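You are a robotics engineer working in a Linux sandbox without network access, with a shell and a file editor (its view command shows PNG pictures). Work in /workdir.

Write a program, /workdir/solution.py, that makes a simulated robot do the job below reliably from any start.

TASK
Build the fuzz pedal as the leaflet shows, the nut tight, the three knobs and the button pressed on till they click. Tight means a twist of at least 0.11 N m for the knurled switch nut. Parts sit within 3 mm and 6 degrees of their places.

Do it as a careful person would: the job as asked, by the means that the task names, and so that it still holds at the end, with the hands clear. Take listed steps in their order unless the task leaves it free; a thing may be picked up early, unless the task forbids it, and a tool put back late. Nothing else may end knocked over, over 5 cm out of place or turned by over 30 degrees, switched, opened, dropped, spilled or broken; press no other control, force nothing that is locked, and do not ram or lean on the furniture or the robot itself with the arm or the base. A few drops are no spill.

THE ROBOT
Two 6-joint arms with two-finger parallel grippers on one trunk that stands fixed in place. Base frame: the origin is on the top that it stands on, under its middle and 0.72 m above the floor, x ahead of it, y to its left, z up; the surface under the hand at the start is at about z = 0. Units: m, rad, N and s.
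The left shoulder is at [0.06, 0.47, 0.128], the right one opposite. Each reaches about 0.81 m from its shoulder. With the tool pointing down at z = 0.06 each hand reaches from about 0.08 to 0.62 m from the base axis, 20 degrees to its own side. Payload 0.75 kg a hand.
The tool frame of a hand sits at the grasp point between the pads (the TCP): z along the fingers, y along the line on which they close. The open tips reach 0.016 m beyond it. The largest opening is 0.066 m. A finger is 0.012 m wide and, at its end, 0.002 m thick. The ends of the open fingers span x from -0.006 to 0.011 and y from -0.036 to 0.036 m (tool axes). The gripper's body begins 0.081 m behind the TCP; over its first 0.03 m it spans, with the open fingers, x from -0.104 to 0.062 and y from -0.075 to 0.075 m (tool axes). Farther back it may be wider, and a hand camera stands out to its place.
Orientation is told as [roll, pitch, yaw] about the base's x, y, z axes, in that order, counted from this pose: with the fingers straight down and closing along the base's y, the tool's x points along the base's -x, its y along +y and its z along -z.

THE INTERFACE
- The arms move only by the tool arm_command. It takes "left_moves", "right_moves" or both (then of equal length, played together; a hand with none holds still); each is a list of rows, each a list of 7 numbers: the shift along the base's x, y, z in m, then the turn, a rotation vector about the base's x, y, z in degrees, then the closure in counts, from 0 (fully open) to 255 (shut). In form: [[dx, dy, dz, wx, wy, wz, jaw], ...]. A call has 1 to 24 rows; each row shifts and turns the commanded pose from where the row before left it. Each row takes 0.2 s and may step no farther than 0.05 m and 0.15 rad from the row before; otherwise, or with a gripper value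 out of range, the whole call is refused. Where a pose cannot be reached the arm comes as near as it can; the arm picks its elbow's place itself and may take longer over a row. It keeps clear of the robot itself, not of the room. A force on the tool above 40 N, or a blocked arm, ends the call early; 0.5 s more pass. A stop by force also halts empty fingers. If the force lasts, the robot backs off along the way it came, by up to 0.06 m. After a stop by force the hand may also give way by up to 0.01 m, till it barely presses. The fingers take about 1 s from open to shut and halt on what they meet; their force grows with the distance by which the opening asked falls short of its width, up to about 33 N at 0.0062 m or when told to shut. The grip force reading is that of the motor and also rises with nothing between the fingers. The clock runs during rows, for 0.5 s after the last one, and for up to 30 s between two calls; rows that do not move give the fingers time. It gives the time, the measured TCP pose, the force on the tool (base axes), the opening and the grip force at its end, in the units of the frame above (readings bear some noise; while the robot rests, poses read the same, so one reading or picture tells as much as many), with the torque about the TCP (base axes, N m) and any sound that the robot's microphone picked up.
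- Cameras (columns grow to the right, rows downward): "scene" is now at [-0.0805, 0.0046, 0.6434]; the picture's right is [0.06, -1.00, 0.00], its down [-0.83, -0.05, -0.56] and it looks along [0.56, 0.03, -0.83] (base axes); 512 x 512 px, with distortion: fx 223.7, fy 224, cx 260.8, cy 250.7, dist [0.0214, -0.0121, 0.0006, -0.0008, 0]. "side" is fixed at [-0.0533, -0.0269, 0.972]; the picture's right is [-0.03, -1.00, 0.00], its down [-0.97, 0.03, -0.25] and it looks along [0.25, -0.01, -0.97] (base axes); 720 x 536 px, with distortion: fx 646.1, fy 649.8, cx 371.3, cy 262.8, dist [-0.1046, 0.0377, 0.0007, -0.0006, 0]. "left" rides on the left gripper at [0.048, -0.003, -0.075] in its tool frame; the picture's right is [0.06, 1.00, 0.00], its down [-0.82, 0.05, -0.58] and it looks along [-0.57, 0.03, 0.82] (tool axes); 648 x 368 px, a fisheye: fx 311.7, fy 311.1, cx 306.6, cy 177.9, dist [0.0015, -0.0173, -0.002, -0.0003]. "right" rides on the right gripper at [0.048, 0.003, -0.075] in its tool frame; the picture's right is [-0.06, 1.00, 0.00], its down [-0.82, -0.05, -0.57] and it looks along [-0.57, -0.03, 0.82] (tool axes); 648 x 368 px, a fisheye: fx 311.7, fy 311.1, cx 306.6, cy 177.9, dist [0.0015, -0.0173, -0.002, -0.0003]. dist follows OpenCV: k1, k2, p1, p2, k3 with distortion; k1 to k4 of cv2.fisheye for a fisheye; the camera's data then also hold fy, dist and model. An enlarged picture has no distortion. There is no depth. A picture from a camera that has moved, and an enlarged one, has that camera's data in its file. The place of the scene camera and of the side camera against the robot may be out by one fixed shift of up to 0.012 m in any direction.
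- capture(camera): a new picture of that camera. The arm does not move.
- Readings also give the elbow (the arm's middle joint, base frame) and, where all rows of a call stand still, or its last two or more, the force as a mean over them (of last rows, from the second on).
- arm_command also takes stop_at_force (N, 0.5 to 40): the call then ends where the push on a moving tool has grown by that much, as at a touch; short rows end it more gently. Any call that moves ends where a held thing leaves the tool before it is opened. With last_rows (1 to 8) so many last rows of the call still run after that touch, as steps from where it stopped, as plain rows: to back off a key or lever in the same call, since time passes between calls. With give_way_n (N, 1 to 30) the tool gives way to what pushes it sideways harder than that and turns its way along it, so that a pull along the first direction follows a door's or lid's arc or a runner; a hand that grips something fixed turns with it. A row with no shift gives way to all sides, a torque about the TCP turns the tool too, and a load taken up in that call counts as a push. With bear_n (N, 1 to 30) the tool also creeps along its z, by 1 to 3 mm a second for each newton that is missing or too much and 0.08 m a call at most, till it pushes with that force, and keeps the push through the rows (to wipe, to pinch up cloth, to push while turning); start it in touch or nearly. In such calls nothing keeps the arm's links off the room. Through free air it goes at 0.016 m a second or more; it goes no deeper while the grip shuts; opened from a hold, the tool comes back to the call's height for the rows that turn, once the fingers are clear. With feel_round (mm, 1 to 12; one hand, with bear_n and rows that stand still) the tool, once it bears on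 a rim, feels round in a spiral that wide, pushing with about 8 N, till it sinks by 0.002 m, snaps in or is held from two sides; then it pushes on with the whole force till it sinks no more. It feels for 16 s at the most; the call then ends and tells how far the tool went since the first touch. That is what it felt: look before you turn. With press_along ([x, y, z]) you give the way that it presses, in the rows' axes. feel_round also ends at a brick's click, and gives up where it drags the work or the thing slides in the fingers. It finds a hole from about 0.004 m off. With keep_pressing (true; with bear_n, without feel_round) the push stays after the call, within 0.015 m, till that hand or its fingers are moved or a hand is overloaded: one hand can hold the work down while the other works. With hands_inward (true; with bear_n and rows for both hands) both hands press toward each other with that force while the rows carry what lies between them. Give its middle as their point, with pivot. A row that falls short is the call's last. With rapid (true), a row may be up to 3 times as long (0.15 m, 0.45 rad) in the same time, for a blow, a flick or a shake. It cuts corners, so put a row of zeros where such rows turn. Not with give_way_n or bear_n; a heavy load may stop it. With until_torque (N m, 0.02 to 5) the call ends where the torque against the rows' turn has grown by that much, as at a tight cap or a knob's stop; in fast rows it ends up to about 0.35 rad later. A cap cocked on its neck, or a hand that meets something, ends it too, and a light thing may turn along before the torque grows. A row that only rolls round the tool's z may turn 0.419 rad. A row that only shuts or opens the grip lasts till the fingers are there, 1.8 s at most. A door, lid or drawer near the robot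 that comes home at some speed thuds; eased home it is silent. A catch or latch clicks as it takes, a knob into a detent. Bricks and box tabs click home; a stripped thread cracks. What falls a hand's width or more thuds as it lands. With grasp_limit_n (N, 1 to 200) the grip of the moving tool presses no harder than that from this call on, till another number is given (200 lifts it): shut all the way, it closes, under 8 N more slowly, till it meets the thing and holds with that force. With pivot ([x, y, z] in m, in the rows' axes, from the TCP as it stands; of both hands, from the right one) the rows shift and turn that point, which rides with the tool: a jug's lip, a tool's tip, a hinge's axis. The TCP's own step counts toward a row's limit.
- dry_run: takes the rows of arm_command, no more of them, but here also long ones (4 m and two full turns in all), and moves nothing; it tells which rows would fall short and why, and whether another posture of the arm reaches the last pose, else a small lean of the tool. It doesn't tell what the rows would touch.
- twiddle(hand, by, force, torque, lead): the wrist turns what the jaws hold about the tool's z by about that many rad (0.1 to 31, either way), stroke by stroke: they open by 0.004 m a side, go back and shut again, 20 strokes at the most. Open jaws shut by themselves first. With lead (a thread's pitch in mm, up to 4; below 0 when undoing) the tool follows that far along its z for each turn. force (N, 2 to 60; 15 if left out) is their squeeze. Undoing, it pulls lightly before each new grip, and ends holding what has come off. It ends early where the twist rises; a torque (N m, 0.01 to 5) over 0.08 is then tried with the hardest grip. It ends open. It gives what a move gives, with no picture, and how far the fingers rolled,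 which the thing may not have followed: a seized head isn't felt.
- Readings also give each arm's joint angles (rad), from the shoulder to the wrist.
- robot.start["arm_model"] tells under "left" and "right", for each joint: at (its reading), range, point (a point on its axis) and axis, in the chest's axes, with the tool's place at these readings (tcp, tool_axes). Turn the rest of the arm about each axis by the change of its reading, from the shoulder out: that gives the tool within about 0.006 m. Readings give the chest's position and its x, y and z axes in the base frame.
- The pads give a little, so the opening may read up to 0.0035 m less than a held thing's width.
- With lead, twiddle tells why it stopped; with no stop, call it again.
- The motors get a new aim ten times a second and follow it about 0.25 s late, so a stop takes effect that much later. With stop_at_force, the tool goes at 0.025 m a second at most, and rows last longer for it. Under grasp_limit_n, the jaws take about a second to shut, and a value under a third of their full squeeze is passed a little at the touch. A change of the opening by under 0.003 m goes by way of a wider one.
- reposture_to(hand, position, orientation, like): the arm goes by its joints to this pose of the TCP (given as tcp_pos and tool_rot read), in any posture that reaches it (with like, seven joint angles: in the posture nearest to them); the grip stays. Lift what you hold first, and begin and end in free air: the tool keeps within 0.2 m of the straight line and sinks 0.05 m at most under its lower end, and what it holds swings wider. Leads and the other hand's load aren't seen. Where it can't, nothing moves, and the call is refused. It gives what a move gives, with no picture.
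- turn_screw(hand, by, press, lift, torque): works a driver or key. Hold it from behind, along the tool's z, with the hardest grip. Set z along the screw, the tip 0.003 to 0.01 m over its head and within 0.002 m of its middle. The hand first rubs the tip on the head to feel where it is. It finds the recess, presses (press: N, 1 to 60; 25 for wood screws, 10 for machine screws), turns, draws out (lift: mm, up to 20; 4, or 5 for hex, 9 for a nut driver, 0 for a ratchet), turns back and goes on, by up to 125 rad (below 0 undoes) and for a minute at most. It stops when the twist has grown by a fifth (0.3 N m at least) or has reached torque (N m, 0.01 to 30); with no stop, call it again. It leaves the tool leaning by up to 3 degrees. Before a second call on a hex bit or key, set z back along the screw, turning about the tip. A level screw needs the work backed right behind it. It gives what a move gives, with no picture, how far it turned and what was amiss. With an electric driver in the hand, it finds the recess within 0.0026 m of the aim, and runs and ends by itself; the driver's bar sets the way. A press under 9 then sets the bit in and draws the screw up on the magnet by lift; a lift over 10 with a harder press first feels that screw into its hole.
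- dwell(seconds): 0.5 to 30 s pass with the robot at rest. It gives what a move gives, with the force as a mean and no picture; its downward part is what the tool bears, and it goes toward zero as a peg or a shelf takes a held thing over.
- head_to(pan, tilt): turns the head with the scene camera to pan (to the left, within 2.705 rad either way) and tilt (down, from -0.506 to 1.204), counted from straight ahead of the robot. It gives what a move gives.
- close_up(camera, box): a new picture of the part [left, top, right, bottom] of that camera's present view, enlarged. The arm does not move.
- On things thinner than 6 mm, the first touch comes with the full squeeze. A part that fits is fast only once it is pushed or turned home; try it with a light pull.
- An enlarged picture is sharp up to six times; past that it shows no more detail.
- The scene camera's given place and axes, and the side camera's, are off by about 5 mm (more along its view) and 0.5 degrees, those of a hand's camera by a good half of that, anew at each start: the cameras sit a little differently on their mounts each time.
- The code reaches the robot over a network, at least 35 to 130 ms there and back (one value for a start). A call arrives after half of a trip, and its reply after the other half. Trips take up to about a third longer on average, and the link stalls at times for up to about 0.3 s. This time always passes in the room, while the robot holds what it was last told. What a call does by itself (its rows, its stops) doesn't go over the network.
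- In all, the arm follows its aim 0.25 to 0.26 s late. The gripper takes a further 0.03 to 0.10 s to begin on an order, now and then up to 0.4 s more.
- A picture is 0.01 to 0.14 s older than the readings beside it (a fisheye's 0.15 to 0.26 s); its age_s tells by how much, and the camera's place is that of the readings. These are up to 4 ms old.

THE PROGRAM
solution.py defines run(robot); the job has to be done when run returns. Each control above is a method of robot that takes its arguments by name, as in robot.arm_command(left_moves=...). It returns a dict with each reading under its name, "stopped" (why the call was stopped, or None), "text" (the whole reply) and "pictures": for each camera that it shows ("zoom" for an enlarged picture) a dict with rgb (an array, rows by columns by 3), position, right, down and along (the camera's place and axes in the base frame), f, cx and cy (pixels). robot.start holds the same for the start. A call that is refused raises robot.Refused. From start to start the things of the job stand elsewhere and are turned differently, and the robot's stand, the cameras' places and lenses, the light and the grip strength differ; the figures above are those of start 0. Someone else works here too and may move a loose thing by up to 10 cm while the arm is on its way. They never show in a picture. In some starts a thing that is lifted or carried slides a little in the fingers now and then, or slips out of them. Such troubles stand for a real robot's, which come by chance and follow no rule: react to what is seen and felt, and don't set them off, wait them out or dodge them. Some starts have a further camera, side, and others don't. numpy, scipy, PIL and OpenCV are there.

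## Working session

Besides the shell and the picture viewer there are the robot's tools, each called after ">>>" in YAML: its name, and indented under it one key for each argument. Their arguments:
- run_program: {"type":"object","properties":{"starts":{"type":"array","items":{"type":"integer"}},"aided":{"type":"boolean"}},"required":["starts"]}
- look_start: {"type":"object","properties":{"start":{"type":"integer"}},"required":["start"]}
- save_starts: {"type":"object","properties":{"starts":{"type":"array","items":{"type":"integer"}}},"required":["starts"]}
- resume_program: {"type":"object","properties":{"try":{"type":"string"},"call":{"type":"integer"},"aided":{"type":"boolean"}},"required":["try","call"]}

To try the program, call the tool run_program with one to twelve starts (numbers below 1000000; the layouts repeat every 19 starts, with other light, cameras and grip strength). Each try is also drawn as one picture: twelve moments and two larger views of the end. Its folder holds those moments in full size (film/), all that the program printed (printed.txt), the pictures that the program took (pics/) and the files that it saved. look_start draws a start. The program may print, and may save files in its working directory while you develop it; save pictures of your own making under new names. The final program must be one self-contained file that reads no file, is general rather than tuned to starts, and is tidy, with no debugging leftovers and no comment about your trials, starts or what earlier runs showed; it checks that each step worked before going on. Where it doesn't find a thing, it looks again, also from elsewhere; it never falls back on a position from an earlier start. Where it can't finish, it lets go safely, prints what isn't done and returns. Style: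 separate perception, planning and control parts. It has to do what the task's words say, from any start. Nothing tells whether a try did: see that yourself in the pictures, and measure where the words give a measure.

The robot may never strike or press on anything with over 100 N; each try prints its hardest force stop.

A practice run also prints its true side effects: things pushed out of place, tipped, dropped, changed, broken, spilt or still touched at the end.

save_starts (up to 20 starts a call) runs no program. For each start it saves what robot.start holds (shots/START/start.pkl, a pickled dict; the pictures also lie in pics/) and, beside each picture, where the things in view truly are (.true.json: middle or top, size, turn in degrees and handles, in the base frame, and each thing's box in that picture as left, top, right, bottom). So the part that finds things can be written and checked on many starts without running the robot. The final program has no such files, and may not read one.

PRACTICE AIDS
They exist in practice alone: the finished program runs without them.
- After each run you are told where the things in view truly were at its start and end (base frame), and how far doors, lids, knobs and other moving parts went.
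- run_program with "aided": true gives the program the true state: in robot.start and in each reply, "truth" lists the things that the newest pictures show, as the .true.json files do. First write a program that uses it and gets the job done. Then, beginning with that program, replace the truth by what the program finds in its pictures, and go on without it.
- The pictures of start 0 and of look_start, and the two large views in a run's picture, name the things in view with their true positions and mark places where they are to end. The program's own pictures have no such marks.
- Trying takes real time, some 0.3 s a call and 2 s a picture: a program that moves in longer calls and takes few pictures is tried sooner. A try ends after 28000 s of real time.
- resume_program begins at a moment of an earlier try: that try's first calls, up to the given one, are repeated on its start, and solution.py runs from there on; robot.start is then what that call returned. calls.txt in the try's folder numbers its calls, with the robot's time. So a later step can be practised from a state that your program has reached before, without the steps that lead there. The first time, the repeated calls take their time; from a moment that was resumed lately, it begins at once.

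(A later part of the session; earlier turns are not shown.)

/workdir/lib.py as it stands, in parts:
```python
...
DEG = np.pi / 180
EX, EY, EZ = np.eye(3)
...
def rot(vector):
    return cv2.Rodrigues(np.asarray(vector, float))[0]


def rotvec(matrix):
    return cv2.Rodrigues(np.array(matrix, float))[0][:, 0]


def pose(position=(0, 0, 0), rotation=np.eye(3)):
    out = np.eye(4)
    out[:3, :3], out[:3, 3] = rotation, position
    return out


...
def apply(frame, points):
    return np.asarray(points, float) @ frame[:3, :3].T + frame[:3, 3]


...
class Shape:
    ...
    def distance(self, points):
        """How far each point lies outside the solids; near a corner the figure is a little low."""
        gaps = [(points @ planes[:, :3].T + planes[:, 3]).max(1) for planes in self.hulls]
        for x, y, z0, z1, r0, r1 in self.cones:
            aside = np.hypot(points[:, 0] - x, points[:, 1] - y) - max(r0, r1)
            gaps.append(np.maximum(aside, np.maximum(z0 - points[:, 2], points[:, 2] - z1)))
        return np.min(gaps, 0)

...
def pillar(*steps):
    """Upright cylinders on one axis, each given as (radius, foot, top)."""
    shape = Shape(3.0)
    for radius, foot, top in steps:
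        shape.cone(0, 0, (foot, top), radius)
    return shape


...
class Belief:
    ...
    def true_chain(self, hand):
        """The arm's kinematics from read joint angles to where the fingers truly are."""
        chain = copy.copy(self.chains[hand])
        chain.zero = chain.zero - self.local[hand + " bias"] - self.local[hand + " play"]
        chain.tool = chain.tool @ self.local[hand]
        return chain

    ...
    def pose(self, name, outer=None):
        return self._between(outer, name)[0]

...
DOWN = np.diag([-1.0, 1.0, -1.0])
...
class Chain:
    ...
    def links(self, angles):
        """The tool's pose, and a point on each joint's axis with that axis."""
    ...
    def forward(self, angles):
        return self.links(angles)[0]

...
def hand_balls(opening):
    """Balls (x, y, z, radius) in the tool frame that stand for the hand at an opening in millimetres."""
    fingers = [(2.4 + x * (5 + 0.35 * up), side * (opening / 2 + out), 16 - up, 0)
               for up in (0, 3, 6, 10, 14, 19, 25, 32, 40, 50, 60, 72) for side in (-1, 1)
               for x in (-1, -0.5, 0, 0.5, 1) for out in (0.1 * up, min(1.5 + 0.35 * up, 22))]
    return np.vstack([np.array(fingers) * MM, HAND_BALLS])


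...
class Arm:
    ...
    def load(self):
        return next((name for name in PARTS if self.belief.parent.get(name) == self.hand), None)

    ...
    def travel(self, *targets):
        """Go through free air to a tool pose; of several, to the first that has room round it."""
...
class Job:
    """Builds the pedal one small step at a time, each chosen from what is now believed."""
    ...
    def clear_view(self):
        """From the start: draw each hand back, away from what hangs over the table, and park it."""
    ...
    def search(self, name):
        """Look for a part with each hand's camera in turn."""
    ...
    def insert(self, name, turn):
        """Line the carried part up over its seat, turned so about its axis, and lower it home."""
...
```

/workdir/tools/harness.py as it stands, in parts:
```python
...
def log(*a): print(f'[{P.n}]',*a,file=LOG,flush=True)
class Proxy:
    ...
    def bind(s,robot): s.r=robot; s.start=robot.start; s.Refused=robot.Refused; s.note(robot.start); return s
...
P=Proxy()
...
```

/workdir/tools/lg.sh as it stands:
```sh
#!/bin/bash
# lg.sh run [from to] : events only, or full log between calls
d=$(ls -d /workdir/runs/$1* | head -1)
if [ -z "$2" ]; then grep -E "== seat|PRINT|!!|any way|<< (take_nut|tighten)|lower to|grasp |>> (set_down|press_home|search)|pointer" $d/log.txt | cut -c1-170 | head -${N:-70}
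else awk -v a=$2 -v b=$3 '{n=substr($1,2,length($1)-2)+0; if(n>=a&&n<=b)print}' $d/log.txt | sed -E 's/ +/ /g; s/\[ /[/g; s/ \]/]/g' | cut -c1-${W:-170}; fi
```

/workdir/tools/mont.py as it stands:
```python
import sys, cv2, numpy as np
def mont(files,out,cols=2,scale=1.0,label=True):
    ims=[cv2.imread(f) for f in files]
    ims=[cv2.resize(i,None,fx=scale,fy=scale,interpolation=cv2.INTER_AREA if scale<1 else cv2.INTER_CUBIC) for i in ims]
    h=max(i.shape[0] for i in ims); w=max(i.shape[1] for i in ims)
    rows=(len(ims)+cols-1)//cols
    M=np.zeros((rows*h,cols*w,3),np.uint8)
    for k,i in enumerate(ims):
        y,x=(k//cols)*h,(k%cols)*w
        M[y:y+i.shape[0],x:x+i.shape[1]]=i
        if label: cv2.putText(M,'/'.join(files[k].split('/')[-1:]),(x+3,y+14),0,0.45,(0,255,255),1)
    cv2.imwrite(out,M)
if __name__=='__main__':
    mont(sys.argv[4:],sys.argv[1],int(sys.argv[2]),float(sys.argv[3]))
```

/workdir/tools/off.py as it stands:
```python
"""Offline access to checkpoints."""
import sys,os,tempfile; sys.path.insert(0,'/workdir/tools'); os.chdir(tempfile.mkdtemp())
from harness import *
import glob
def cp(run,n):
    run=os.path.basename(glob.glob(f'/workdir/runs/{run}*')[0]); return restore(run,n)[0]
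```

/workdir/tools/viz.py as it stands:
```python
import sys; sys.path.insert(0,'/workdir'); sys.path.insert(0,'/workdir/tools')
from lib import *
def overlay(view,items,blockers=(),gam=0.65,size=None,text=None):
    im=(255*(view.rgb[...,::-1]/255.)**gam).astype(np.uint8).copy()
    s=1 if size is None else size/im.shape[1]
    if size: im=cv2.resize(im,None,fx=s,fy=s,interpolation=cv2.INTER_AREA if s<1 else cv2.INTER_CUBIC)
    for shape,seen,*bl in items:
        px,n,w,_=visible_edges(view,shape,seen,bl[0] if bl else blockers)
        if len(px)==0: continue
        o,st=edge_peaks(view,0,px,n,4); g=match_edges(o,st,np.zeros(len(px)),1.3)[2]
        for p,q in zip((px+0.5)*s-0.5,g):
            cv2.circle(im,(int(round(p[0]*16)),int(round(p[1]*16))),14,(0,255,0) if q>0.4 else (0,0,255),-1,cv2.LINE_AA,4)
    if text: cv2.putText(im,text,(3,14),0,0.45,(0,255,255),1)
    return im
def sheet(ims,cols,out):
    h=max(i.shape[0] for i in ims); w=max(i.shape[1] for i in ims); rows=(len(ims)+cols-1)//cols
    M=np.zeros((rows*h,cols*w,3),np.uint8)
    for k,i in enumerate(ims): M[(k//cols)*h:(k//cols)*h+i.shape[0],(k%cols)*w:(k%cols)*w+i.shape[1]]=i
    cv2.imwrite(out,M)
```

>>> run_program:
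  starts: [11,13,16,17,18]
  aided: true

```text
start 11: the program ran to its end; ended at 812 s after 578 calls; force stops 0; side effects: none; picture: runs/035_start11/film.png
truly, at the start (base frame, m): pedal base middle [0.383, -0.111, 0.029], turned -92.0 degrees; block battery middle [0.371, -0.009, 0.009], turned -164.0 degrees; circuit board middle [0.216, 0.059, 0.017], turned -46.0 degrees; pedal shell middle [0.263, 0.38, 0.02], turned -86.0 degrees; nylon washer middle [0.21, -0.12, 0.017], turned -90.0 degrees; knurled switch nut middle [0.191, -0.311, 0.004], turned 54.0 degrees; footswitch button middle [0.185, -0.269, 0.01], turned -3.0 degrees; blue pedal knob middle [0.114, 0.045, 0.008], turned -180.0 degrees; red pedal knob middle [0.386, -0.276, 0.008], turned 155.0 degrees; cream pedal knob middle [0.375, -0.203, 0.008], turned -161.0 degrees; pickup leaflet middle [0.554, 0.405, 0.133], turned -90.0 degrees; boom microphone middle [0.43, -0.17, 0.287], turned 90.0 degrees; case board middle [0.251, 0.259, 0.008], turned -97.0 degrees; knob board middle [0.24, -0.175, 0.008], turned -90.0 degrees
truly, at the end (base frame, m): pedal base middle [0.247, -0.025, 0.029], turned -62.0 degrees; block battery middle [0.239, -0.029, 0.014], turned -62.0 degrees; circuit board middle [0.273, -0.012, 0.028], turned -62.0 degrees; pedal shell middle [0.246, -0.025, 0.019], turned -63.0 degrees; nylon washer middle [0.213, -0.042, 0.035], turned 71.0 degrees; knurled switch nut middle [0.212, -0.043, 0.04], turned -12.0 degrees; footswitch button middle [0.212, -0.043, 0.056], turned 71.0 degrees; blue pedal knob middle [0.261, -0.018, 0.043], turned -61.0 degrees; red pedal knob middle [0.275, 0.007, 0.043], turned -62.0 degrees; cream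 pedal knob middle [0.29, -0.021, 0.043], turned -62.0 degrees; case board middle [0.251, 0.259, 0.008], turned -97.0 degrees; pickup leaflet middle [0.554, 0.405, 0.133], turned -90.0 degrees; boom microphone middle [0.43, -0.17, 0.287], turned 90.0 degrees; knob board middle [0.24, -0.175, 0.008], turned -90.0 degrees
[578] the pedal is built
calls 578 t 812 real 1451

start 13: the program ran to its end; ended at 426 s after 260 calls; force stops 0; side effects: none; picture: runs/035_start13/film.png
truly, at the start (base frame, m): pedal base middle [0.389, -0.106, 0.029], turned -169.0 degrees; block battery middle [0.093, 0.039, 0.009], turned 11.0 degrees; circuit board middle [0.333, 0.199, 0.025], turned 100.0 degrees; pedal shell middle [0.2, 0.36, 0.022], turned 178.0 degrees; nylon washer middle [0.21, -0.07, 0.017], turned -90.0 degrees; knurled switch nut middle [0.309, 0.077, 0.004], turned -133.0 degrees; footswitch button middle [0.073, 0.099, 0.006], turned -158.0 degrees; blue pedal knob middle [0.123, 0.161, 0.008], turned 29.0 degrees; red pedal knob middle [0.3, -0.258, 0.008], turned -31.0 degrees; cream pedal knob middle [0.256, 0.078, 0.008], turned 91.0 degrees; boom microphone middle [0.43, -0.12, 0.287], turned 90.0 degrees; pedal leaflet middle [0.554, 0.03, 0.133], turned -90.0 degrees; knob board middle [0.24, -0.125, 0.008], turned -90.0 degrees; case board middle [0.255, 0.28, 0.008], turned -90.0 degrees
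truly, at the end (base frame, m): pedal base middle [0.263, 0.011, 0.029], turned 88.0 degrees; block battery middle [0.273, 0.01, 0.014], turned 88.0 degrees; circuit board middle [0.233, 0.012, 0.028], turned 89.0 degrees; pedal shell middle [0.2, 0.36, 0.022], turned 178.0 degrees; nylon washer middle [0.21, -0.07, 0.017], turned -90.0 degrees; knurled switch nut middle [0.309, 0.077, 0.004], turned -133.0 degrees; footswitch button middle [0.073, 0.099, 0.006], turned -158.0 degrees; blue pedal knob middle [0.123, 0.161, 0.008], turned 29.0 degrees; red pedal knob middle [0.3, -0.258, 0.008], turned -31.0 degrees; cream pedal knob middle [0.256, 0.078, 0.008], turned 91.0 degrees; case board middle [0.255, 0.28, 0.008], turned -90.0 degrees; pickup leaflet middle [0.554, 0.455, 0.133], turned -90.0 degrees; boom microphone middle [0.43, -0.12, 0.287], turned 85.0 degrees; knob board middle [0.24, -0.125, 0.008], turned -90.0 degrees
[74] something lies where the battery was to go
[202] the left hand was out of reach
[220] the left hand was out of reach
[238] the left hand was out of reach
[256] the left hand was out of reach
dev abort
calls 260 t 426 real 713

start 16: the program ran to its end; ended at 852 s after 623 calls; force stops 0; side effects: none; picture: runs/035_start16/film.png
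truly, at the start (base frame, m): pedal base middle [0.431, -0.035, 0.029], turned 87.0 degrees; block battery middle [0.263, 0.067, 0.009], turned 119.0 degrees; circuit board middle [0.186, 0.256, 0.021], turned -133.0 degrees; pedal shell middle [0.37, 0.384, 0.022], turned -48.0 degrees; nylon washer middle [0.26, -0.07, 0.017], turned -90.0 degrees; knurled switch nut middle [0.268, 0.122, 0.004], turned 1.0 degrees; footswitch button middle [0.207, 0.093, 0.006], turned -164.0 degrees; blue pedal knob middle [0.1, 0.055, 0.008], turned 102.0 degrees; red pedal knob middle [0.114, -0.11, 0.008], turned 129.0 degrees; cream pedal knob middle [0.28, -0.127, 0.016], turned 0.0 degrees; boom microphone middle [0.48, -0.12, 0.287], turned 90.0 degrees; knob board middle [0.29, -0.125, 0.008], turned -90.0 degrees; case board middle [0.312, 0.297, 0.008], turned -100.0 degrees; pedal leaflet middle [0.604, 0.03, 0.133], turned -90.0 degrees; pickup leaflet middle [0.604, 0.455, 0.133], turned -90.0 degrees
truly, at the end (base frame, m): pedal base middle [0.175, 0.0, 0.029], turned 149.0 degrees; block battery middle [0.18, 0.008, 0.014], turned 149.0 degrees; circuit board middle [0.16, -0.026, 0.028], turned 148.0 degrees; pedal shell middle [0.175, 0.0, 0.019], turned 148.0 degrees; nylon washer middle [0.195, 0.033, 0.035], turned 71.0 degrees; knurled switch nut middle [0.195, 0.034, 0.04], turned -49.0 degrees; footswitch button middle [0.195, 0.034, 0.056], turned -151.0 degrees; blue pedal knob middle [0.167, -0.014, 0.043], turned 149.0 degrees; red pedal knob middle [0.168, -0.043, 0.043], turned 148.0 degrees; cream pedal knob middle [0.141, -0.026, 0.043], turned 146.0 degrees; case board middle [0.312, 0.297, 0.008], turned -100.0 degrees; pickup leaflet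 middle [0.604, 0.455, 0.133], turned -90.0 degrees; knob board middle [0.29, -0.125, 0.008], turned -90.0 degrees; boom microphone middle [0.48, -0.12, 0.287], turned 90.0 degrees
[23] the base is not where it was seen
[245] the washer does not sit right; taking it up again
[623] the pedal is built
calls 623 t 852 real 1535

start 17: the program ran to its end; ended at 682 s after 485 calls; force stops 1, the hardest at 53 N; side effects: boom mic is still touched; fz red is still touched; picture: runs/035_start17/film.png
truly, at the start (base frame, m): pedal base middle [0.155, -0.031, 0.029], turned 171.0 degrees; block battery middle [0.295, -0.105, 0.009], turned 177.0 degrees; circuit board middle [0.28, 0.096, 0.028], turned 77.0 degrees; pedal shell middle [0.118, 0.24, 0.021], turned 7.0 degrees; nylon washer middle [0.16, -0.17, 0.017], turned -90.0 degrees; knurled switch nut middle [0.236, 0.022, 0.004], turned -139.0 degrees; footswitch button middle [0.361, -0.12, 0.006], turned 121.0 degrees; blue pedal knob middle [0.171, -0.303, 0.016], turned 24.0 degrees; red pedal knob middle [0.371, -0.236, 0.008], turned 15.0 degrees; cream pedal knob middle [0.105, -0.27, 0.008], turned 28.0 degrees; boom microphone middle [0.38, -0.22, 0.287], turned 90.0 degrees; pedal leaflet middle [0.504, -0.07, 0.133], turned -90.0 degrees; case board middle [0.211, 0.179, 0.008], turned -89.0 degrees; knob board middle [0.19, -0.225, 0.008], turned -90.0 degrees; pickup leaflet middle [0.504, 0.355, 0.133], turned -90.0 degrees
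truly, at the end (base frame, m): pedal base middle [0.172, -0.001, 0.029], turned 2.0 degrees; block battery middle [0.174, -0.01, 0.014], turned 2.0 degrees; circuit board middle [0.17, 0.029, 0.028], turned 2.0 degrees; pedal shell middle [0.172, -0.001, 0.019], turned 1.0 degrees; nylon washer middle [0.173, -0.04, 0.035], turned -147.0 degrees; knurled switch nut middle [0.173, -0.04, 0.04], turned 137.0 degrees; footswitch button middle [0.361, -0.12, 0.006], turned 121.0 degrees; blue pedal knob middle [0.171, -0.303, 0.016], turned 24.0 degrees; red pedal knob middle [0.373, -0.234, 0.11], turned 17.0 degrees; cream pedal knob middle [0.105, -0.27, 0.008], turned 28.0 degrees; boom microphone middle [0.38, -0.22, 0.287], turned 90.0 degrees; pedal leaflet middle [0.504, -0.07, 0.133], turned -90.0 degrees; knob board middle [0.19, -0.225, 0.008], turned -90.0 degrees; pickup leaflet middle [0.504, 0.355, 0.133], turned -90.0 degrees; case board middle [0.211, 0.179, 0.008], turned -89.0 degrees
[450] the right hand has no free way
[477] the right hand has no free way
[480] the right hand has no free way
[482] the right hand was stopped in row 7 (right hand): the force on the tool passed its limit at 53 N (the readings are from after the stop)
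[484] the right hand has no free way
[485] the right hand has no free way
dev abort
calls 485 t 682 real 1195

start 18: the program ran to its end; ended at 867 s after 627 calls; force stops 0; side effects: none; picture: runs/035_start18/film.png
truly, at the start (base frame, m): pedal base middle [0.344, -0.047, 0.029], turned -14.0 degrees; block battery middle [0.391, 0.081, 0.009], turned -37.0 degrees; circuit board middle [0.371, 0.182, 0.021], turned 172.0 degrees; pedal shell middle [0.301, 0.281, 0.022], turned -67.0 degrees; nylon washer middle [0.21, -0.17, 0.017], turned -90.0 degrees; knurled switch nut middle [0.183, -0.131, 0.008], turned 73.0 degrees; footswitch button middle [0.267, 0.025, 0.006], turned -67.0 degrees; blue pedal knob middle [0.224, 0.017, 0.008], turned 120.0 degrees; red pedal knob middle [0.327, -0.133, 0.008], turned 171.0 degrees; cream pedal knob middle [0.199, -0.372, 0.008], turned -132.0 degrees; boom microphone middle [0.43, -0.22, 0.287], turned 90.0 degrees; knob board middle [0.24, -0.225, 0.008], turned -90.0 degrees; case board middle [0.255, 0.18, 0.008], turned -90.0 degrees; pedal leaflet middle [0.556, -0.084, 0.133], turned -90.0 degrees; pickup leaflet middle [0.554, 0.355, 0.133], turned -90.0 degrees
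truly, at the end (base frame, m): pedal base middle [0.166, 0.004, 0.029], turned -13.0 degrees; block battery middle [0.164, -0.005, 0.014], turned -13.0 degrees; circuit board middle [0.174, 0.033, 0.028], turned -15.0 degrees; pedal shell middle [0.167, 0.003, 0.019], turned -15.0 degrees; nylon washer middle [0.158, -0.034, 0.035], turned 48.0 degrees; knurled switch nut middle [0.157, -0.034, 0.04], turned 12.0 degrees; footswitch button middle [0.157, -0.034, 0.056], turned -20.0 degrees; blue pedal knob middle [0.17, 0.019, 0.043], turned -15.0 degrees; red pedal knob middle [0.161, 0.047, 0.043], turned -15.0 degrees; cream pedal knob middle [0.192, 0.039, 0.043], turned -15.0 degrees; boom microphone middle [0.43, -0.22, 0.287], turned 90.0 degrees; knob board middle [0.24, -0.225, 0.008], turned -90.0 degrees; pickup leaflet middle [0.554, 0.355, 0.133], turned -90.0 degrees; case board middle [0.255, 0.18, 0.008], turned -90.0 degrees
[99] the left hand was stopped in row 7 (left hand): the held thing left the tool
[100] the circuit board has left the fingers
[627] the pedal is built
calls 627 t 867 real 1536
```

```bash
cd /workdir; W=190 tools/lg.sh 035_start13 186 204 | cut -c1-260; echo; W=150 tools/lg.sh 035_start13 52 130 | grep -av "fit " | cut -c1-150 | head -70
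```

```text
[186] t=318 l 3 [-0.8 -0.4 -3.6] p [219.4 4.4 39.3] F [-1.5, 4.6, 1.7] Tz 0.0 w 46.7 30.9 
[186] lower to 4.0 [0.2 0.2 1.5 0.1 0.2 0.3]
[187] fit board 0.70 200 chi 0 f964 innov [0. -0. -0. -0. -0. 0.] sd [0.5 0.5 0.6 1.5 1.5 1.5] 0.4s
[187] lower from [0.6 0.2 1.3 0.2 0.1 0.4]
[188] t=320 l 3 [1.4 -2. -3.2] p [219.6 3.9 37.3] F [-1.3, 4.4, 6.4] Tz -0.01 w 46.7 31.0 
[189] t=321 l 3 [-0.9 2.6 -4.9] p [219.7 3.5 37.2] F [1.2, -5.8, 13.4] Tz 0.01 w 46.7 31.0 
[189] push 9.1
[189] lower to HELD -8.0 [-0.7 -0.2 -0.5 -0.1 0.2 0.2]
[190] fit board 0.69 194 chi 0 f964 innov [0.1 -0. 0.1 -0.2 -0.2 -0.] sd [0.5 0.5 0.6 1.5 1.5 1.5] 0.7s
[191] t=323 l 2 [1.5 -2.3 11.4] p [219.4 4.3 37.5] F [-3.4, 7.4, -2.0] Tz 0.12 w 46.7 30.8 
[192] t=324 l 1 [0. 0. 0.] p [219.9 4.4 37.6] F [-0.2, -0.8, 0.0] Tz 0.02 w 53.4 0.0 
[193] t=326 l 7 [-0.3 0. 53.] p [219.9 5. 80.4] F [1.7, -2.8, -6.6] Tz 0.01 w 53.4 0.1 
[194] fit base 0.79 191 chi 2 f662 innov [0.2 -0.3 0.7 0.3 -0. -0.] sd [1.8 1.5 1. 0.2 0.3 1.] 0.3s
[195] fit board 0.76 241 chi 0 f1201 innov [0. 0.2 -0.2 0. 0.1 0.1] sd [1.3 1. 1.1 1.5 1.5 1.5] 1.2s
[195] == seat board clicked False [0.4 -0.1 -0.1 -0.1 -0. 0.3] true [-0. 0. 1. 0. 0. 1.] tilt 0 True
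[195] == step shell t=326
[195] >> pick shell
[195] grasp shell ('left', 'cost 1.0 open 66 z in part', array([-0. , -0.17, -0.98]), 'cam side', array([0., 1.])) 0.2s
[196] t=332 l 17 [-21. 359.5 10.8] p [199.8 359.8 109.3] F [6.0, -6.1, 0.6] Tz 0.04 w 65.5 0.1 
[196] >> recognise shell
[197] fit shell 0.96 211 chi 3 f677 innov [8. 1.3 4.2 0.7 0. 1.6] sd [5.8 6.2 4.3 8. 8. 4.] 0.2s
[197] fit shell 0.74 164 chi 1942 f677 innov [7.9 1.3 4.2 -0.1 1.1 -178.4] sd [5.8 6.2 4.3 8. 8. 4.] 0.1s
[197] << recognise True
[197] grasp shell ('left', 'cost 0.9 open 66 z in part', array([-0. , -0.17, -0.98]), 'cam side', array([0., 1.])) 0.1s
[198] t=336 l 5 [-7.1 4.5 -30.7] p [192.9 366.4 80.9] F [0.1, -0.7, 4.3] Tz -0.04 w 65.5 0.0 
[199] fit shell 0.94 204 chi 0 f635 innov [0.4 -0.4 0.1 -0. -0.1 0.] sd [1.4 1.4 0.9 0.3 0.4 0.2] 0.1s
[200] t=337 l 5 [0.1 1.1 -8.2] p [191.7 367.7 72.1] F [1.5, -0.8, 3.7] Tz 0.06 w 65.5 0.0 
[201] t=338 l 3 [4.1 -2.9 5.5] p [193.9 366.5 74.3] F [1.4, -0.4, -6.1] Tz 0.04 w 65.5 0.0 
[202] t=340 l 8 [-2.3 9.4 -40.7] p [193.2 369.4 54.7] F [-0.5, -0.1, 5.2] Tz 0.06 w 65.5 0.1 left hand out of reach, approached as far as the arm can: row 4 (row 4: the arm would meet the ro
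[202] !! trouble Trouble('the left hand was out of reach')
[202] PRINT the left hand was out of reach
[202] >> recover
[203] t=341 l 2 [2.1 -1. 2.5] p [193.9 370.5 54.6] F [1.7, -1.2, 0.3] Tz 0.05 w 65.5 0.1 
[204] t=342 l 1 [0. 0. 0.] p [193.9 370.5 54.5] F [2.0, 0.2, -0.2] Tz 0.04 w 65.5 0.1 

[52] t=90 r 17 [57.2 -426.6 67.] p [272.2 -444. 200.1] F [-6.7, -1.0, -6.2] Tz 0.02 w 24.6 0.1 
[53] t=94 l 17 [-59.7 -425.9 -80.5] p [209.6 16.3 123.1] F [-4.1, 13.4, -2.8] Tz 0.02 w 66.1 0.0 
[55] == step battery t=94
[55] >> pick battery
[55] grasp battery ('left', 'cost 5.6 open 62 z in part', array([-0. , -0.34, -0.94]), 'cam side', array([-0.2, 0.9])) 2.4s
[56] t=100 l 8 [-121.6 49. -22.4] p [88.4 65.2 97.8] F [1.7, -11.6, -1.6] Tz 0.01 w 61.9 0.0 
[57] >> recognise battery
[58] << recognise True
[58] grasp battery ('left', 'cost 12.0 open 40 z in part', array([-0.17, 0. , -0.98]), 'cam side', array([-1. , -0.2])) 1.8s
[59] t=109 l 19 [6.2 -39.3 -45.9] p [94.6 28. 56.5] F [-1.8, 11.3, 0.7] Tz 0.0 w 39.9 0.1 
[61] t=111 l 5 [0.2 5.1 -11.1] p [93.7 29.8 48.6] F [0.6, -1.9, 3.7] Tz -0.1 w 39.9 0.0 
[62] t=113 l 6 [-5.6 -1. -20.6] p [90.9 28.7 27.4] F [0.4, 1.6, 3.6] Tz -0.09 w 39.9 0.0 
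[64] t=114 l 3 [0.1 0.8 -4.] p [90.1 29.5 23.9] F [1.3, 0.1, 3.2] Tz -0.01 w 39.9 0.0 
[65] t=115 l 1 [0. 0. 0.] p [90. 29.5 23.8] F [0.5, 3.2, 4.6] Tz -0.06 w 25.0 30.7 
[66] t=117 l 7 [0.8 -3.8 50.8] p [89.7 29.8 59.2] F [0.8, -2.3, -8.1] Tz 0.04 w 25.0 31.4 
[66] == step battery t=117
[66] >> deliver battery
[67] >> set_down battery
[68] t=123 l 16 [216.1 -18.4 -6.3] p [304.2 8.1 63.2] F [-7.5, 11.4, -1.4] Tz -0.04 w 25.0 30.5 
[70] t=125 l 7 [-3.9 1.8 -31.3] p [302. 8.6 35.8] F [1.6, -1.8, 6.6] Tz -0.05 w 25.0 30.8 
[70] push 2.4
[70] lower from [0. 1.8 9.4 -0.2 0.1 -0.1]
[71] t=127 l 3 [5.1 -2. 0.4] p [303.9 6.3 36.1] F [-7.3, 11.3, 3.1] Tz 0.09 w 25.0 30.9 
[72] t=128 l 3 [-1.4 4.7 -5.3] p [304. 6.2 35.8] F [-0.3, -0.3, 8.2] Tz 0.05 w 25.0 31.5 
[72] push 4.6
[73] t=129 l 3 [1.6 -2.7 3.3] p [304. 6.6 35.9] F [-0.4, -0.5, 6.6] Tz -0.08 w 25.0 30.9 
[73] push 2.2
[74] t=130 l 3 [-1.9 3.2 -4.7] p [304. 6.6 35.8] F [-2.2, 2.5, 7.2] Tz -0.07 w 25.0 31.2 
[74] push 3.2
[74] lower to HELD -15.0 [-2.2 -0.1 9.3 -0.3 0.5 -0.1]
[74] !! trouble Trouble('something lies where the battery was to go')
[74] PRINT something lies where the battery was to go
[74] >> recover
[75] t=131 l 2 [0.4 -4.8 10.4] p [304.2 6.6 36.] F [3.1, -4.2, 4.6] Tz -0.02 w 25.0 30.9 
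[76] t=134 l 9 [-0.1 -0.1 56.4] p [303.2 9.1 76.8] F [1.8, -3.2, -7.7] Tz 0.06 w 25.0 30.9 
[77] t=138 l 17 [-29.8 424.3 111.6] p [274.2 430.2 204.9] F [1.5, 0.0, -4.5] Tz 0.06 w 25.0 30.9 
[85] survey base [0 -1 0] battery [-8 6 0] board [3 -2 -4] shell [6 -1 -3] washer [-1 1 0] nut [-1 -1 0] red [-4 1 0] cream [1 -1 0] blue [3 0 0] butt
[85] == step battery t=138
[85] >> deliver battery
[86] >> set_down battery
[87] t=154 l 17 [-116.9 -403.6 -157.9] p [157.5 31.2 45.4] F [-2.3, 13.0, -1.3] Tz 0.08 w 25.0 30.9 
[89] t=156 l 6 [6.5 1. -16.8] p [164.8 29.3 32.8] F [-0.9, 2.2, 3.2] Tz -0.01 w 25.0 30.9 
[89] lower from [0.2 1.4 11. -0.2 0.4 0.1]
[90] t=157 l 3 [-1.5 -1.9 7.] p [164.8 29. 30.1] F [3.1, -11.7, -1.8] Tz 0.05 w 25.0 30.7 
[91] t=158 l 3 [-1.1 2.3 -13.6] p [162.5 28. 26.5] F [0.9, -1.2, 3.9] Tz 0.01 w 25.0 31.2 
[92] t=160 l 3 [1.5 0.8 -3.5] p [163.7 28.2 23.4] F [-0.2, -1.1, 4.9] Tz -0.07 w 25.0 30.5 
[93] t=161 l 3 [-0.4 -0.8 1.9] p [163.3 28.5 22.1] F [-0.3, -5.0, 1.9] Tz -0.04 w 25.0 30.8 
[94] t=162 l 3 [0.6 1.7 -7.] p [163.3 28.7 20.7] F [0.1, -2.9, 9.8] Tz 0.02 w 25.0 30.9 
[94] push 5.1
[94] lower to HELD -15.0 [1.1 -0.1 -1.3 0.1 -0.3 -0.]
[95] t=163 l 2 [-0.5 -4. 9.2] p [163.4 28.5 20.8] F [3.1, -9.7, 3.0] Tz 0.02 w 25.0 30.7 
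[96] t=164 l 1 [0. 0. 0.] p [162.9 28.2 20.5] F [0.7, -4.2, -1.6] Tz 0.05 w 32.2 0.1 
[97] t=166 l 7 [-1.6 -9.1 49.6] p [163.1 21.4 60.2] F [1.6, -2.1, -6.7] Tz 0.0 w 32.2 0.0 
[97] >> recognise battery
[98] << recognise True
[98] == step base t=166
[98] >> prepare_base
[98] >> pick base
[98] grasp base ('left', 'cost 3.4 open 32 z in part', array([-0.17, 0. , -0.98]), 'cam side', array([0.1, 1.])) 0.2s
[99] t=174 l 8 [68. -13.1 34.9] p [229.2 6.4 107.1] F [-4.2, 11.7, -0.6] Tz 0.05 w 32.2 0.1 
[99] >> recognise base
[100] << recognise True
[100] grasp base ('left', 'cost 3.1 open 32 z in part', array([-0.17, 0. , -0.98]), 'cam side', array([0., 1.])) 0.1s
[101] t=179 l 3 [-3.1 4.8 -5.9] p [226.5 10. 90.4] F [6.4, -19.4, -0.8] Tz -0.04 w 32.2 0.1 
[103] t=180 l 3 [0.8 1.6 -12.7] p [228. 10.4 86.6] F [3.3, -10.1, 2.3] Tz 0.06 w 32.2 0.1 
[104] t=183 l 9 [0.5 9.4 -59.3] p [227. 19.1 33.8] F [-0.3, -1.6, 4.3] Tz 0.04 w 32.2 0.1 
[106] t=185 l 3 [-0.4 -0.6 3.2] p [227. 20.3 31.7] F [2.4, -4.6, 0.9] Tz -0.01 w 32.2 0.1 
[107] t=186 l 1 [0. 0. 0.] p [227.1 20.4 31.6] F [2.5, -7.2, 0.6] Tz -0.01 w 17.7 31.1 
[108] t=188 l 7 [-0. -2. 46.7] p [226.6 21.4 63.2] F [0.9, -3.6, -9.7] Tz 0.02 w 17.7 31.2 
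[108] == step base t=188
```

```bash
cd /workdir; W=150 tools/lg.sh 035_start17 446 485 | grep -av survey | cut -c1-170
```

```text
[446] t=599 r 7 [-0.6 -0. 26.1] p [169.8 -31.2 86.4] F [1.1, 2.2, -6.3] Tz 0.0 w 33.2 0.1 
[447] fit shell 0.90 176 chi 1 f552 innov [0.2 0.4 0.2 0.3 0.2 -0.4] sd [1.7 1.8 1. 0.3 0.2 1.1] 0.2s
[448] fit switch 0.91 26 chi 1 f1741 innov [0.1 -0. -0.3 -0.2 0.1 0.1] sd [1.4 0.5 0.5 0.2 0.2 1.9] 0.1s
[448] == step red t=599
[448] >> pick red
[448] grasp red ('right', 'cost 3.4 open 31 z in part', array([0.33, -0.09, -0.94]), 'cam side', array([0.9, -0.2])) 3.4s
[449] t=606 r 11 [156.3 -189.8 -8.9] p [326.7 -216.3 87.5] F [5.1, 8.5, -0.4] Tz -0.19 w 31.2 0.1 
[449] >> recognise red
[450] fit red 0.87 80 chi 2 f1380 innov [-7.7 -0.4 -0.8 1.7 4. -0.2] sd [6.3 5.2 4.4 8. 8. 4.1] 0.3s
[450] colour red red
[450] pointer [0.27 1.42]
[450] << recognise True
[450] grasp red ('right', 'cost 5.7 open 31 z in part', array([0.24, 0.24, -0.94]), 'cam side', array([0.5, 0.8])) 3.6s
[450] !! trouble Trouble('the right hand has no free way')
[450] PRINT the right hand has no free way
[450] >> recover
[451] t=615 r 2 [0.3 0.7 -1.1] p [325.6 -216.7 87.3] F [1.0, 1.7, -2.5] Tz 0.02 w 31.2 0.0 
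[452] t=616 r 1 [0. 0. 0.] p [325.8 -216.8 87.5] F [0.5, 0.1, -1.9] Tz -0.04 w 39.6 0.1 
[453] t=618 r 9 [0.9 0.6 52.1] p [324.7 -216.9 135.7] F [1.3, 0.7, -7.7] Tz 0.18 w 39.6 0.0 
[454] t=622 r 14 [-112. -21.9 59.6] p [216.2 -235.7 200.8] F [4.6, 7.8, 3.7] Tz 0.0 w 39.6 0.0 
[455] t=626 r 16 [55.7 -188.6 -1.1] p [269.3 -425.4 201.5] F [-5.7, -0.3, -4.9] Tz 0.02 w 39.6 0.2 
[463] == step red t=626
[463] >> pick red
[463] grasp red ('right', 'cost 8.7 open 31 z in part', array([0.24, 0.24, -0.94]), 'cam side', array([0.5, 0.8])) 4.0s
[464] t=644 r 22 [93.5 160.5 -106.6] p [360.5 -268.9 94.4] F [-4.8, -3.2, 1.6] Tz 0.17 w 31.6 0.1 
[465] fit red 0.87 115 chi 2 f1492 innov [-0.3 -0.5 -0.4 0.4 -0.5 0.4] sd [2. 1.8 1.5 0.4 0.5 6.5] 0.2s
[465] grasp red ('right', 'cost 7.7 open 31 z in part', array([0.24, 0.24, -0.94]), 'cam side', array([0.5, 0.8])) 3.4s
[466] t=649 r 6 [2.4 14.7 -41.6] p [366.8 -252.2 55.4] F [2.7, 0.3, 4.9] Tz 0.14 w 31.6 0.2 
[467] fit red 0.89 108 chi 1 f1660 innov [-0.2 0.1 0.7 0. -0.1 -0.1] sd [1.5 1. 1.1 0.3 0.4 0.6] 0.1s
[468] t=651 r 5 [0.3 2.8 -9.2] p [366.4 -249.7 47.] F [1.3, 0.5, 6.2] Tz 0.17 w 31.6 0.0 
[469] t=653 r 3 [2.6 1.6 1.6] p [366. -249.4 45.5] F [-2.2, -1.4, 2.2] Tz 0.1 w 31.6 0.1 
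[470] t=654 r 3 [1. 0.4 2.9] p [366.2 -248.5 46.] F [-3.7, -0.9, -2.0] Tz 0.03 w 31.6 0.1 
[471] t=656 r 6 [3.4 5.3 -22.7] p [369.7 -243.6 26.2] F [-3.3, -4.2, 4.4] Tz 0.16 w 31.6 0.0 
[472] fit red 0.86 107 chi 1 f1739 innov [-0. -0.3 0.1 -1. 1.1 0.4] sd [1.4 0.9 1.1 1.5 1.5 1.6] 0.1s
[473] t=657 r 3 [-0.4 1.7 -2.6] p [369.3 -242.4 22.5] F [-8.1, -3.9, 0.2] Tz -0.14 w 31.6 0.2 
[474] t=658 r 3 [1.7 0.9 3.4] p [371.2 -241.9 24.4] F [-4.2, -3.4, -2.5] Tz -0.12 w 31.6 0.1 
[475] t=660 r 1 [0. 0. 0.] p [371. -241.5 24.3] F [-3.5, -1.8, 0.2] Tz -0.05 w 15.8 25.7 
[476] t=662 r 7 [-1.2 3.2 43.6] p [370.8 -238. 61.] F [1.1, 0.7, -7.9] Tz -0.13 w 15.8 26.1 
[476] == step red t=662
[476] >> deliver red
[477] fit red 0.85 105 chi 0 f1752 innov [0. -0.5 -0. 1. -1.4 -0.2] sd [1.6 1.3 1.4 3.4 3.4 3.4] 0.3s
[477] >> insert red
[477] !! trouble Trouble('the right hand has no free way')
[477] PRINT the right hand has no free way
[477] >> recover
[478] t=666 r 2 [-0.2 0.9 -5.6] p [371.3 -236.4 62.4] F [2.6, 0.9, 2.1] Tz 0.15 w 15.8 25.7 
[479] t=669 r 9 [-0.9 4.4 54.7] p [369.8 -232.7 109.2] F [1.8, 1.4, -8.0] Tz -0.12 w 15.8 25.9 
[479] == step red t=669
[479] >> deliver red
[480] fit red 0.85 105 chi 0 f1756 innov [-0. 0. -0. 0. 0. 0.] sd [0.5 0.5 0.6 1.5 1.5 1.6] 0.1s
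[480] >> insert red
[480] !! trouble Trouble('the right hand has no free way')
[480] PRINT the right hand has no free way
[480] >> recover
[481] t=674 r 2 [0.1 1. -5.7] p [370.1 -231.5 110.8] F [0.2, 0.6, 0.7] Tz 0.13 w 15.8 26.1 
[482] t=676 r 9 [-1.5 3. 54.5] p [364. -233.7 128.3] F [-1.0, -0.8, -2.4] Tz -0.06 w 15.8 26.1 stopped in row 7 (right hand): the force on the tool pa
[482] PRINT the right hand was stopped in row 7 (right hand): the force on the tool passed its limit at 53 N (the readings are from after the stop)
[482] >> recover
[483] t=677 r 2 [6.2 -4.9 -1.7] p [368.4 -235.8 127.5] F [3.2, 3.7, 1.8] Tz 0.14 w 15.8 26.3 stops so far: 1, the hardest at 53 N
[483] == step red t=677
[483] >> deliver red
[484] fit red 0.84 105 chi 0 f1756 innov [-0. -0. -0. 0. -0. 0.] sd [0.5 0.5 0.6 1.5 1.5 1.6] 0.1s
[484] >> insert red
[484] !! trouble Trouble('the right hand has no free way')
[484] PRINT the right hand has no free way
[485] t=682 r 2 [3.1 0.3 -0.1] p [370.7 -236.5 127.8] F [-1.0, 0.7, 1.1] Tz 0.07 w 15.8 26.6 stops so far: 1, the hardest at 53 N
[485] >> set_down red
[485] PRINT the right hand has no free way
```

View /workdir/runs/035_start17/film.png

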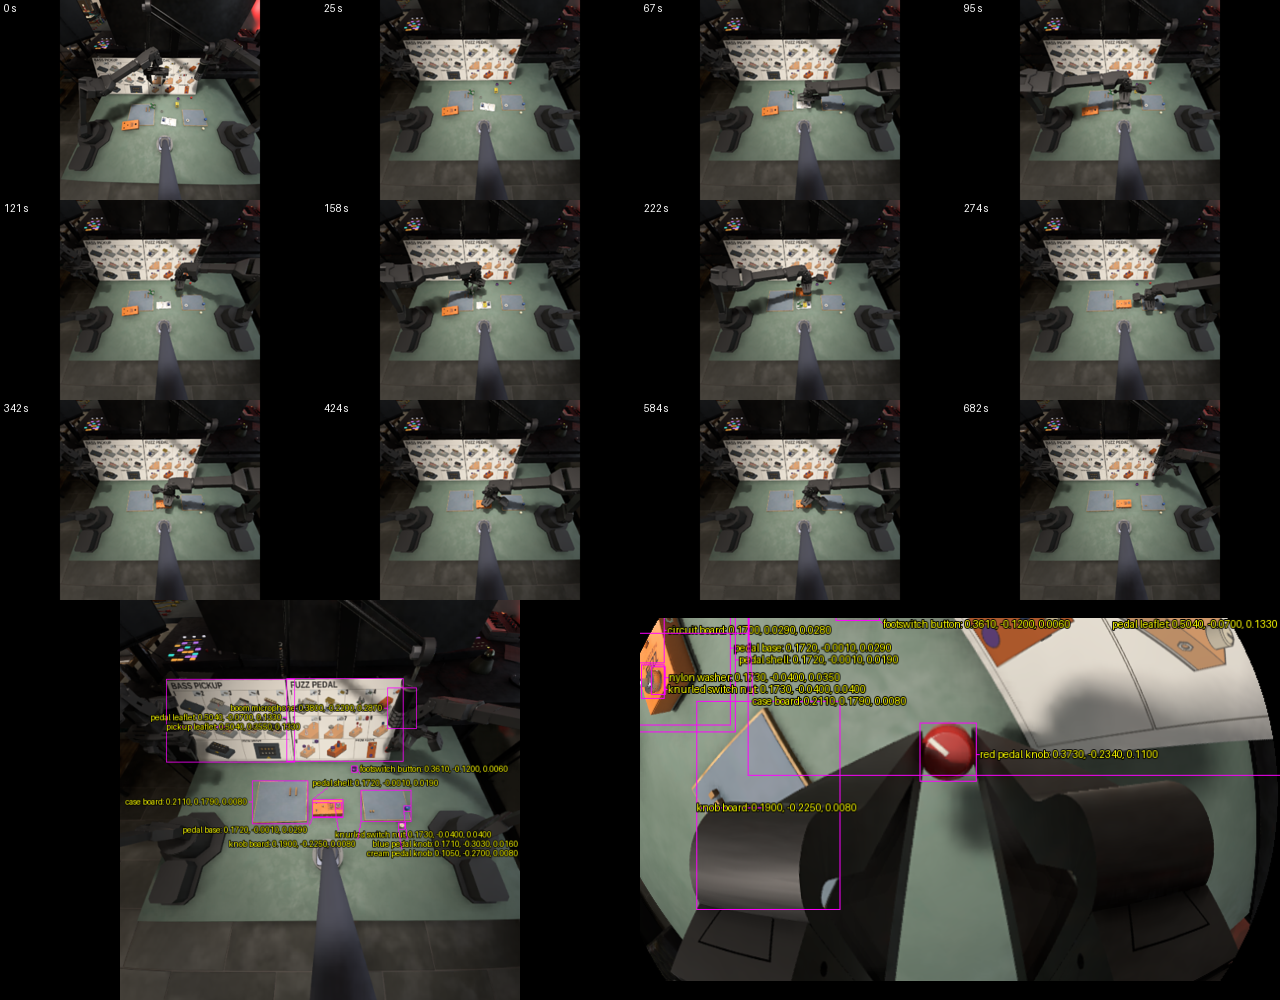

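```bash
cd /workdir; grep -ah "out of reach," runs/03*/log.txt | sed 's/.*Tz/Tz/' | cut -c1-330 | sort | uniq -c | sort -rn | head; grep -a "grasp shell" runs/035_start13/log.txt | cut -c1-150; cd tools; cat > t_mic.py <<'E'
from off import *
import re
def moves(run):
    f=open(glob.glob(f'/workdir/runs/{run}')[0]+'/moves.pkl','rb'); out=[]
    try:
        while 1: out.append(pickle.load(f))
    except Exception: return out
if __name__=='__main__':
  run=sys.argv[1]; job=cp(run,int(sys.argv[2])); B=job.belief; print('believed mic',B.pose('microphone')[:3,3]*1e3)
  mic=np.array([float(sys.argv[3]),float(sys.argv[4]),0]); sh=pillar((26,225,356),(5,356,400))
  for m in moves(run):
    ch=B.true_chain(m['h']); g=1
    for q in [m['q0'],*m['aims'],m['q1']]:
        tool,pts,_=ch.links(q); b=hand_balls(40); fa=np.linspace(pts[4],pts[2],8)
        d=np.r_[sh.distance(apply(tool,b[:,:3])-mic)-b[:,3],sh.distance(fa-mic)-.045]
        if d.min()<g: g=d.min(); k=d.argmin()-len(b)
    if g<.03: print(m['n'],m['h'],round(g*1e3),k,m['q1'].round(2))
E
python3 t_mic.py 035_start13 195 .43 -.12; python3 t_mic.py 035_start17 448 .38 -.22 | tail -22
```

```text
      1 Tz 0.12 w 65.5 0.1  left hand out of reach, approached as far as the arm can: row 3 (row 3: the arm would meet the robot's body; short by 0.009 m and 0.0 rad)
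      1 Tz 0.09 w 65.5 0.0  left hand out of reach, approached as far as the arm can: row 3 (row 3: the arm would meet the robot's body; short by 0.003 m and 0.0 rad)
      1 Tz 0.08 w 65.5 0.1  left hand out of reach, approached as far as the arm can: row 3 (row 3: the arm would meet the robot's body; short by 0.009 m and 0.0 rad)
      1 Tz 0.06 w 65.5 0.1  left hand out of reach, approached as far as the arm can: row 4 (row 4: the arm would meet the robot's body; short by 0.006 m and 0.0 rad)
      1 Tz -0.21 w 61.2 0.0  right hand out of reach, approached as far as the arm can: row 5 (row 5: the arm can't take that pose from this posture; short by 0.006 m and 0.017 rad)
[195]    grasp shell ('left', 'cost 1.0 open 66 z in part', array([-0.  , -0.17, -0.98]), 'cam side', array([0., 1.])) 0.2s
[197]    grasp shell ('left', 'cost 0.9 open 66 z in part', array([-0.  , -0.17, -0.98]), 'cam side', array([0., 1.])) 0.1s
[214]    grasp shell ('left', 'cost 1.1 open 66 z in part', array([-0.  , -0.17, -0.98]), 'cam side', array([-0., -1.])) 0.2s
[216]    grasp shell ('left', 'cost 1.1 open 66 z in part', array([-0.  , -0.17, -0.98]), 'cam side', array([-0., -1.])) 0.2s
[232]    grasp shell ('left', 'cost 4.0 open 66 z in part', array([-0.  , -0.17, -0.98]), 'cam side', array([0., 1.])) 0.3s
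[234]    grasp shell ('left', 'cost 4.0 open 66 z in part', array([-0.  , -0.17, -0.98]), 'cam side', array([0., 1.])) 0.2s
[250]    grasp shell ('left', 'cost 4.1 open 66 z in part', array([-0.  , -0.17, -0.98]), 'cam side', array([-0., -1.])) 0.2s
[252]    grasp shell ('left', 'cost 4.1 open 66 z in part', array([-0.  , -0.17, -0.98]), 'cam side', array([-0., -1.])) 0.2s
believed mic [ 431.14 -119.21    0.1 ]
3 right -2 -1 [ 1.11 -0.14  1.76 -0.    1.51  1.11]
18 right 2 -9 [ 1.08  0.36  1.63 -0.53  0.89  1.19]
22 right 14 -9 [ 1.12  0.31  1.7  -0.55  0.86  1.17]
25 right 26 -9 [ 1.1   0.33  1.7  -0.55  0.84  1.17]
26 right 9 -9 [ 1.05  0.47  1.68 -0.61  0.71  1.21]
28 right 12 -9 [ 1.06  0.47  1.68 -0.62  0.72  1.21]
29 right 14 -9 [ 1.06  0.47  1.67 -0.61  0.73  1.21]
30 right 15 -9 [ 1.06  0.47  1.67 -0.61  0.74  1.21]
31 right 11 -9 [ 1.06  0.41  1.63 -0.56  0.82  1.14]
33 right 11 -9 [ 1.29  0.28  1.85  0.28  0.5  -0.52]
66 right 28 -9 [1.17 0.3  1.53 0.06 1.25 1.23]
448 right 24 -4 [ 0.94  0.04  2.07 -0.42  0.91 -1.66]
450 right 23 -4 [ 0.94  0.03  2.07 -0.42  0.9  -1.68]
451 right 28 -4 [ 0.94  0.03  2.07 -0.42  0.91 -1.68]
452 right -5 -10 [ 0.94 -0.04  1.98 -0.37  1.06 -1.75]
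453 right -5 -10 [ 0.95 -0.3   1.98  0.05  1.39 -0.5 ]
463 right 25 -10 [ 0.49 -0.08  2.18  0.28  0.71  2.47]
465 right 22 -8 [0.52 0.04 2.21 0.36 0.57 2.4 ]
467 right 20 -8 [0.53 0.06 2.22 0.37 0.53 2.4 ]
468 right 20 -8 [0.53 0.06 2.21 0.37 0.53 2.4 ]
469 right 20 -8 [0.53 0.06 2.22 0.38 0.53 2.38]
470 right 20 -8 [0.54 0.12 2.22 0.4  0.47 2.36]
472 right 20 -7 [0.54 0.14 2.2  0.38 0.49 2.38]
473 right 19 -7 [0.54 0.14 2.19 0.37 0.5  2.4 ]
474 right 18 -7 [0.55 0.14 2.19 0.36 0.5  2.41]
475 right 5 -8 [0.55 0.07 2.13 0.31 0.63 2.47]
477 right 4 -8 [0.55 0.06 2.13 0.32 0.62 2.46]
478 right 1 -3 [ 0.55 -0.01  2.05  0.29  0.79  2.5 ]
480 right 0 -3 [ 0.55 -0.02  2.05  0.29  0.79  2.5 ]
481 right -33 -10 [ 0.55 -0.03  1.98  0.27  0.92  2.55]
482 right 0 -8 [ 0.53 -0.03  2.    0.31  0.9   2.48]
484 right 1 -10 [ 0.51 -0.03  2.    0.34  0.89  2.44]
```

```bash
cd /workdir; ls runs/035_start13/pics | sed -n 25,45p | tr '\n' ' '; python3 tools/mont.py v/m.jpg 2 0.6 runs/035_start13/ov/069.jpg runs/035_start13/ov/085map.jpg; cat > solution.py <<'E'
import sys; sys.path.insert(0,'/workdir/tools')
from harness import *
import re,json
def run(robot):
    P.bind(robot); job=Job(P); job.clear_view(); arm=job.arms['left']; S=arm.chain.points[0]*(1,1,0); res=[]
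    arm.travel(pose((.25,.3,.15),DOWN)); first=True
    def probe(centre,az,z,roll,lean,r0=.30):
        nonlocal first
        d=np.array([np.cos(az*DEG),np.sin(az*DEG),0]); R=rot(np.cross(EZ,d)*lean*DEG)@rot((az+roll)*DEG*EZ)@DOWN
        fr=[arm.chain.forward(arm.aim),pose(centre+d*r0+.15*EZ,R)]+[pose(centre+d*r+z*EZ,R) for r in r0-np.arange(23)*.01]
        rows=[[*(b[:3,3]-a[:3,3]).tolist(),*(rotvec(b[:3,:3]@a[:3,:3].T)/DEG).tolist(),0] for a,b in zip(fr,fr[1:])]
        t=robot.dry_run(left_moves=rows)['text']
        if first: print(t[:700]); first=False
        m=re.search(r'rows? (\d+)[^:]*: ([^;]*)',t)
        return (round(r0*1000-10*(int(m.group(1))-2)),m.group(2)[-18:]) if m else None
    for az in (-100,-70,-40,-10):
        for z in (.015,.04,.07,.11):
            log('shoulder',az,z,*[probe(S,az,z,roll,lean) for roll,lean in((0,0),(90,0),(-90,0),(90,20),(90,-20))])
    for az in (-30,0,45,80):
        for z in (.015,.06):
            log('post',az,z,*[probe(np.zeros(3),az,z,roll,lean,.25) for roll,lean in((0,0),(-90,0),(-170,0),(-90,20))])
E
```

```text
018_zoom.json 018_zoom.png 019_zoom.json 019_zoom.png 023_zoom.json 023_zoom.png 024_zoom.json 024_zoom.png 025_zoom.json 025_zoom.png 028_zoom.json 028_zoom.png 029_zoom.json 029_zoom.png 032_zoom.json 032_zoom.png 038_zoom.json 038_zoom.png 041_zoom.json 041_zoom.png 056_zoom.json 
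```

>>> run_program:
  starts: [13]
  aided: true

```text
start 13: the program ran to its end; ended at 26 s after 119 calls; force stops 0; side effects: none; picture: runs/036_start13/film.png
truly, at the start (base frame, m): pedal base middle [0.389, -0.106, 0.029], turned -169.0 degrees; block battery middle [0.093, 0.039, 0.009], turned 11.0 degrees; circuit board middle [0.333, 0.199, 0.025], turned 100.0 degrees; pedal shell middle [0.2, 0.36, 0.022], turned 178.0 degrees; nylon washer middle [0.21, -0.07, 0.017], turned -90.0 degrees; knurled switch nut middle [0.309, 0.077, 0.004], turned -133.0 degrees; footswitch button middle [0.073, 0.099, 0.006], turned -158.0 degrees; blue pedal knob middle [0.123, 0.161, 0.008], turned 29.0 degrees; red pedal knob middle [0.3, -0.258, 0.008], turned -31.0 degrees; cream pedal knob middle [0.256, 0.078, 0.008], turned 91.0 degrees; boom microphone middle [0.43, -0.12, 0.287], turned 90.0 degrees; pedal leaflet middle [0.554, 0.03, 0.133], turned -90.0 degrees; knob board middle [0.24, -0.125, 0.008], turned -90.0 degrees; case board middle [0.255, 0.28, 0.008], turned -90.0 degrees
truly, at the end (base frame, m): pedal base middle [0.389, -0.106, 0.029], turned -169.0 degrees; block battery middle [0.093, 0.039, 0.009], turned 11.0 degrees; circuit board middle [0.333, 0.199, 0.025], turned 100.0 degrees; pedal shell middle [0.2, 0.36, 0.022], turned 178.0 degrees; nylon washer middle [0.21, -0.07, 0.017], turned -90.0 degrees; knurled switch nut middle [0.309, 0.077, 0.004], turned -133.0 degrees; footswitch button middle [0.073, 0.099, 0.006], turned -158.0 degrees; blue pedal knob middle [0.123, 0.161, 0.008], turned 29.0 degrees; red pedal knob middle [0.3, -0.258, 0.008], turned -31.0 degrees; cream pedal knob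 middle [0.256, 0.078, 0.008], turned 91.0 degrees; case board middle [0.255, 0.28, 0.008], turned -90.0 degrees; pickup leaflet middle [0.554, 0.455, 0.133], turned -90.0 degrees; boom microphone middle [0.43, -0.12, 0.287], turned 90.0 degrees; knob board middle [0.24, -0.125, 0.008], turned -90.0 degrees; pedal leaflet middle [0.554, 0.03, 0.133], turned -90.0 degrees
left hand would fall short: row 16, 17, 18, 19, 20, 21, 22, 23, 24 (row 16: the arm would meet the robot's body; short by 0.006 m and 0.0 rad; no clear posture reaches the last pose from here)
```

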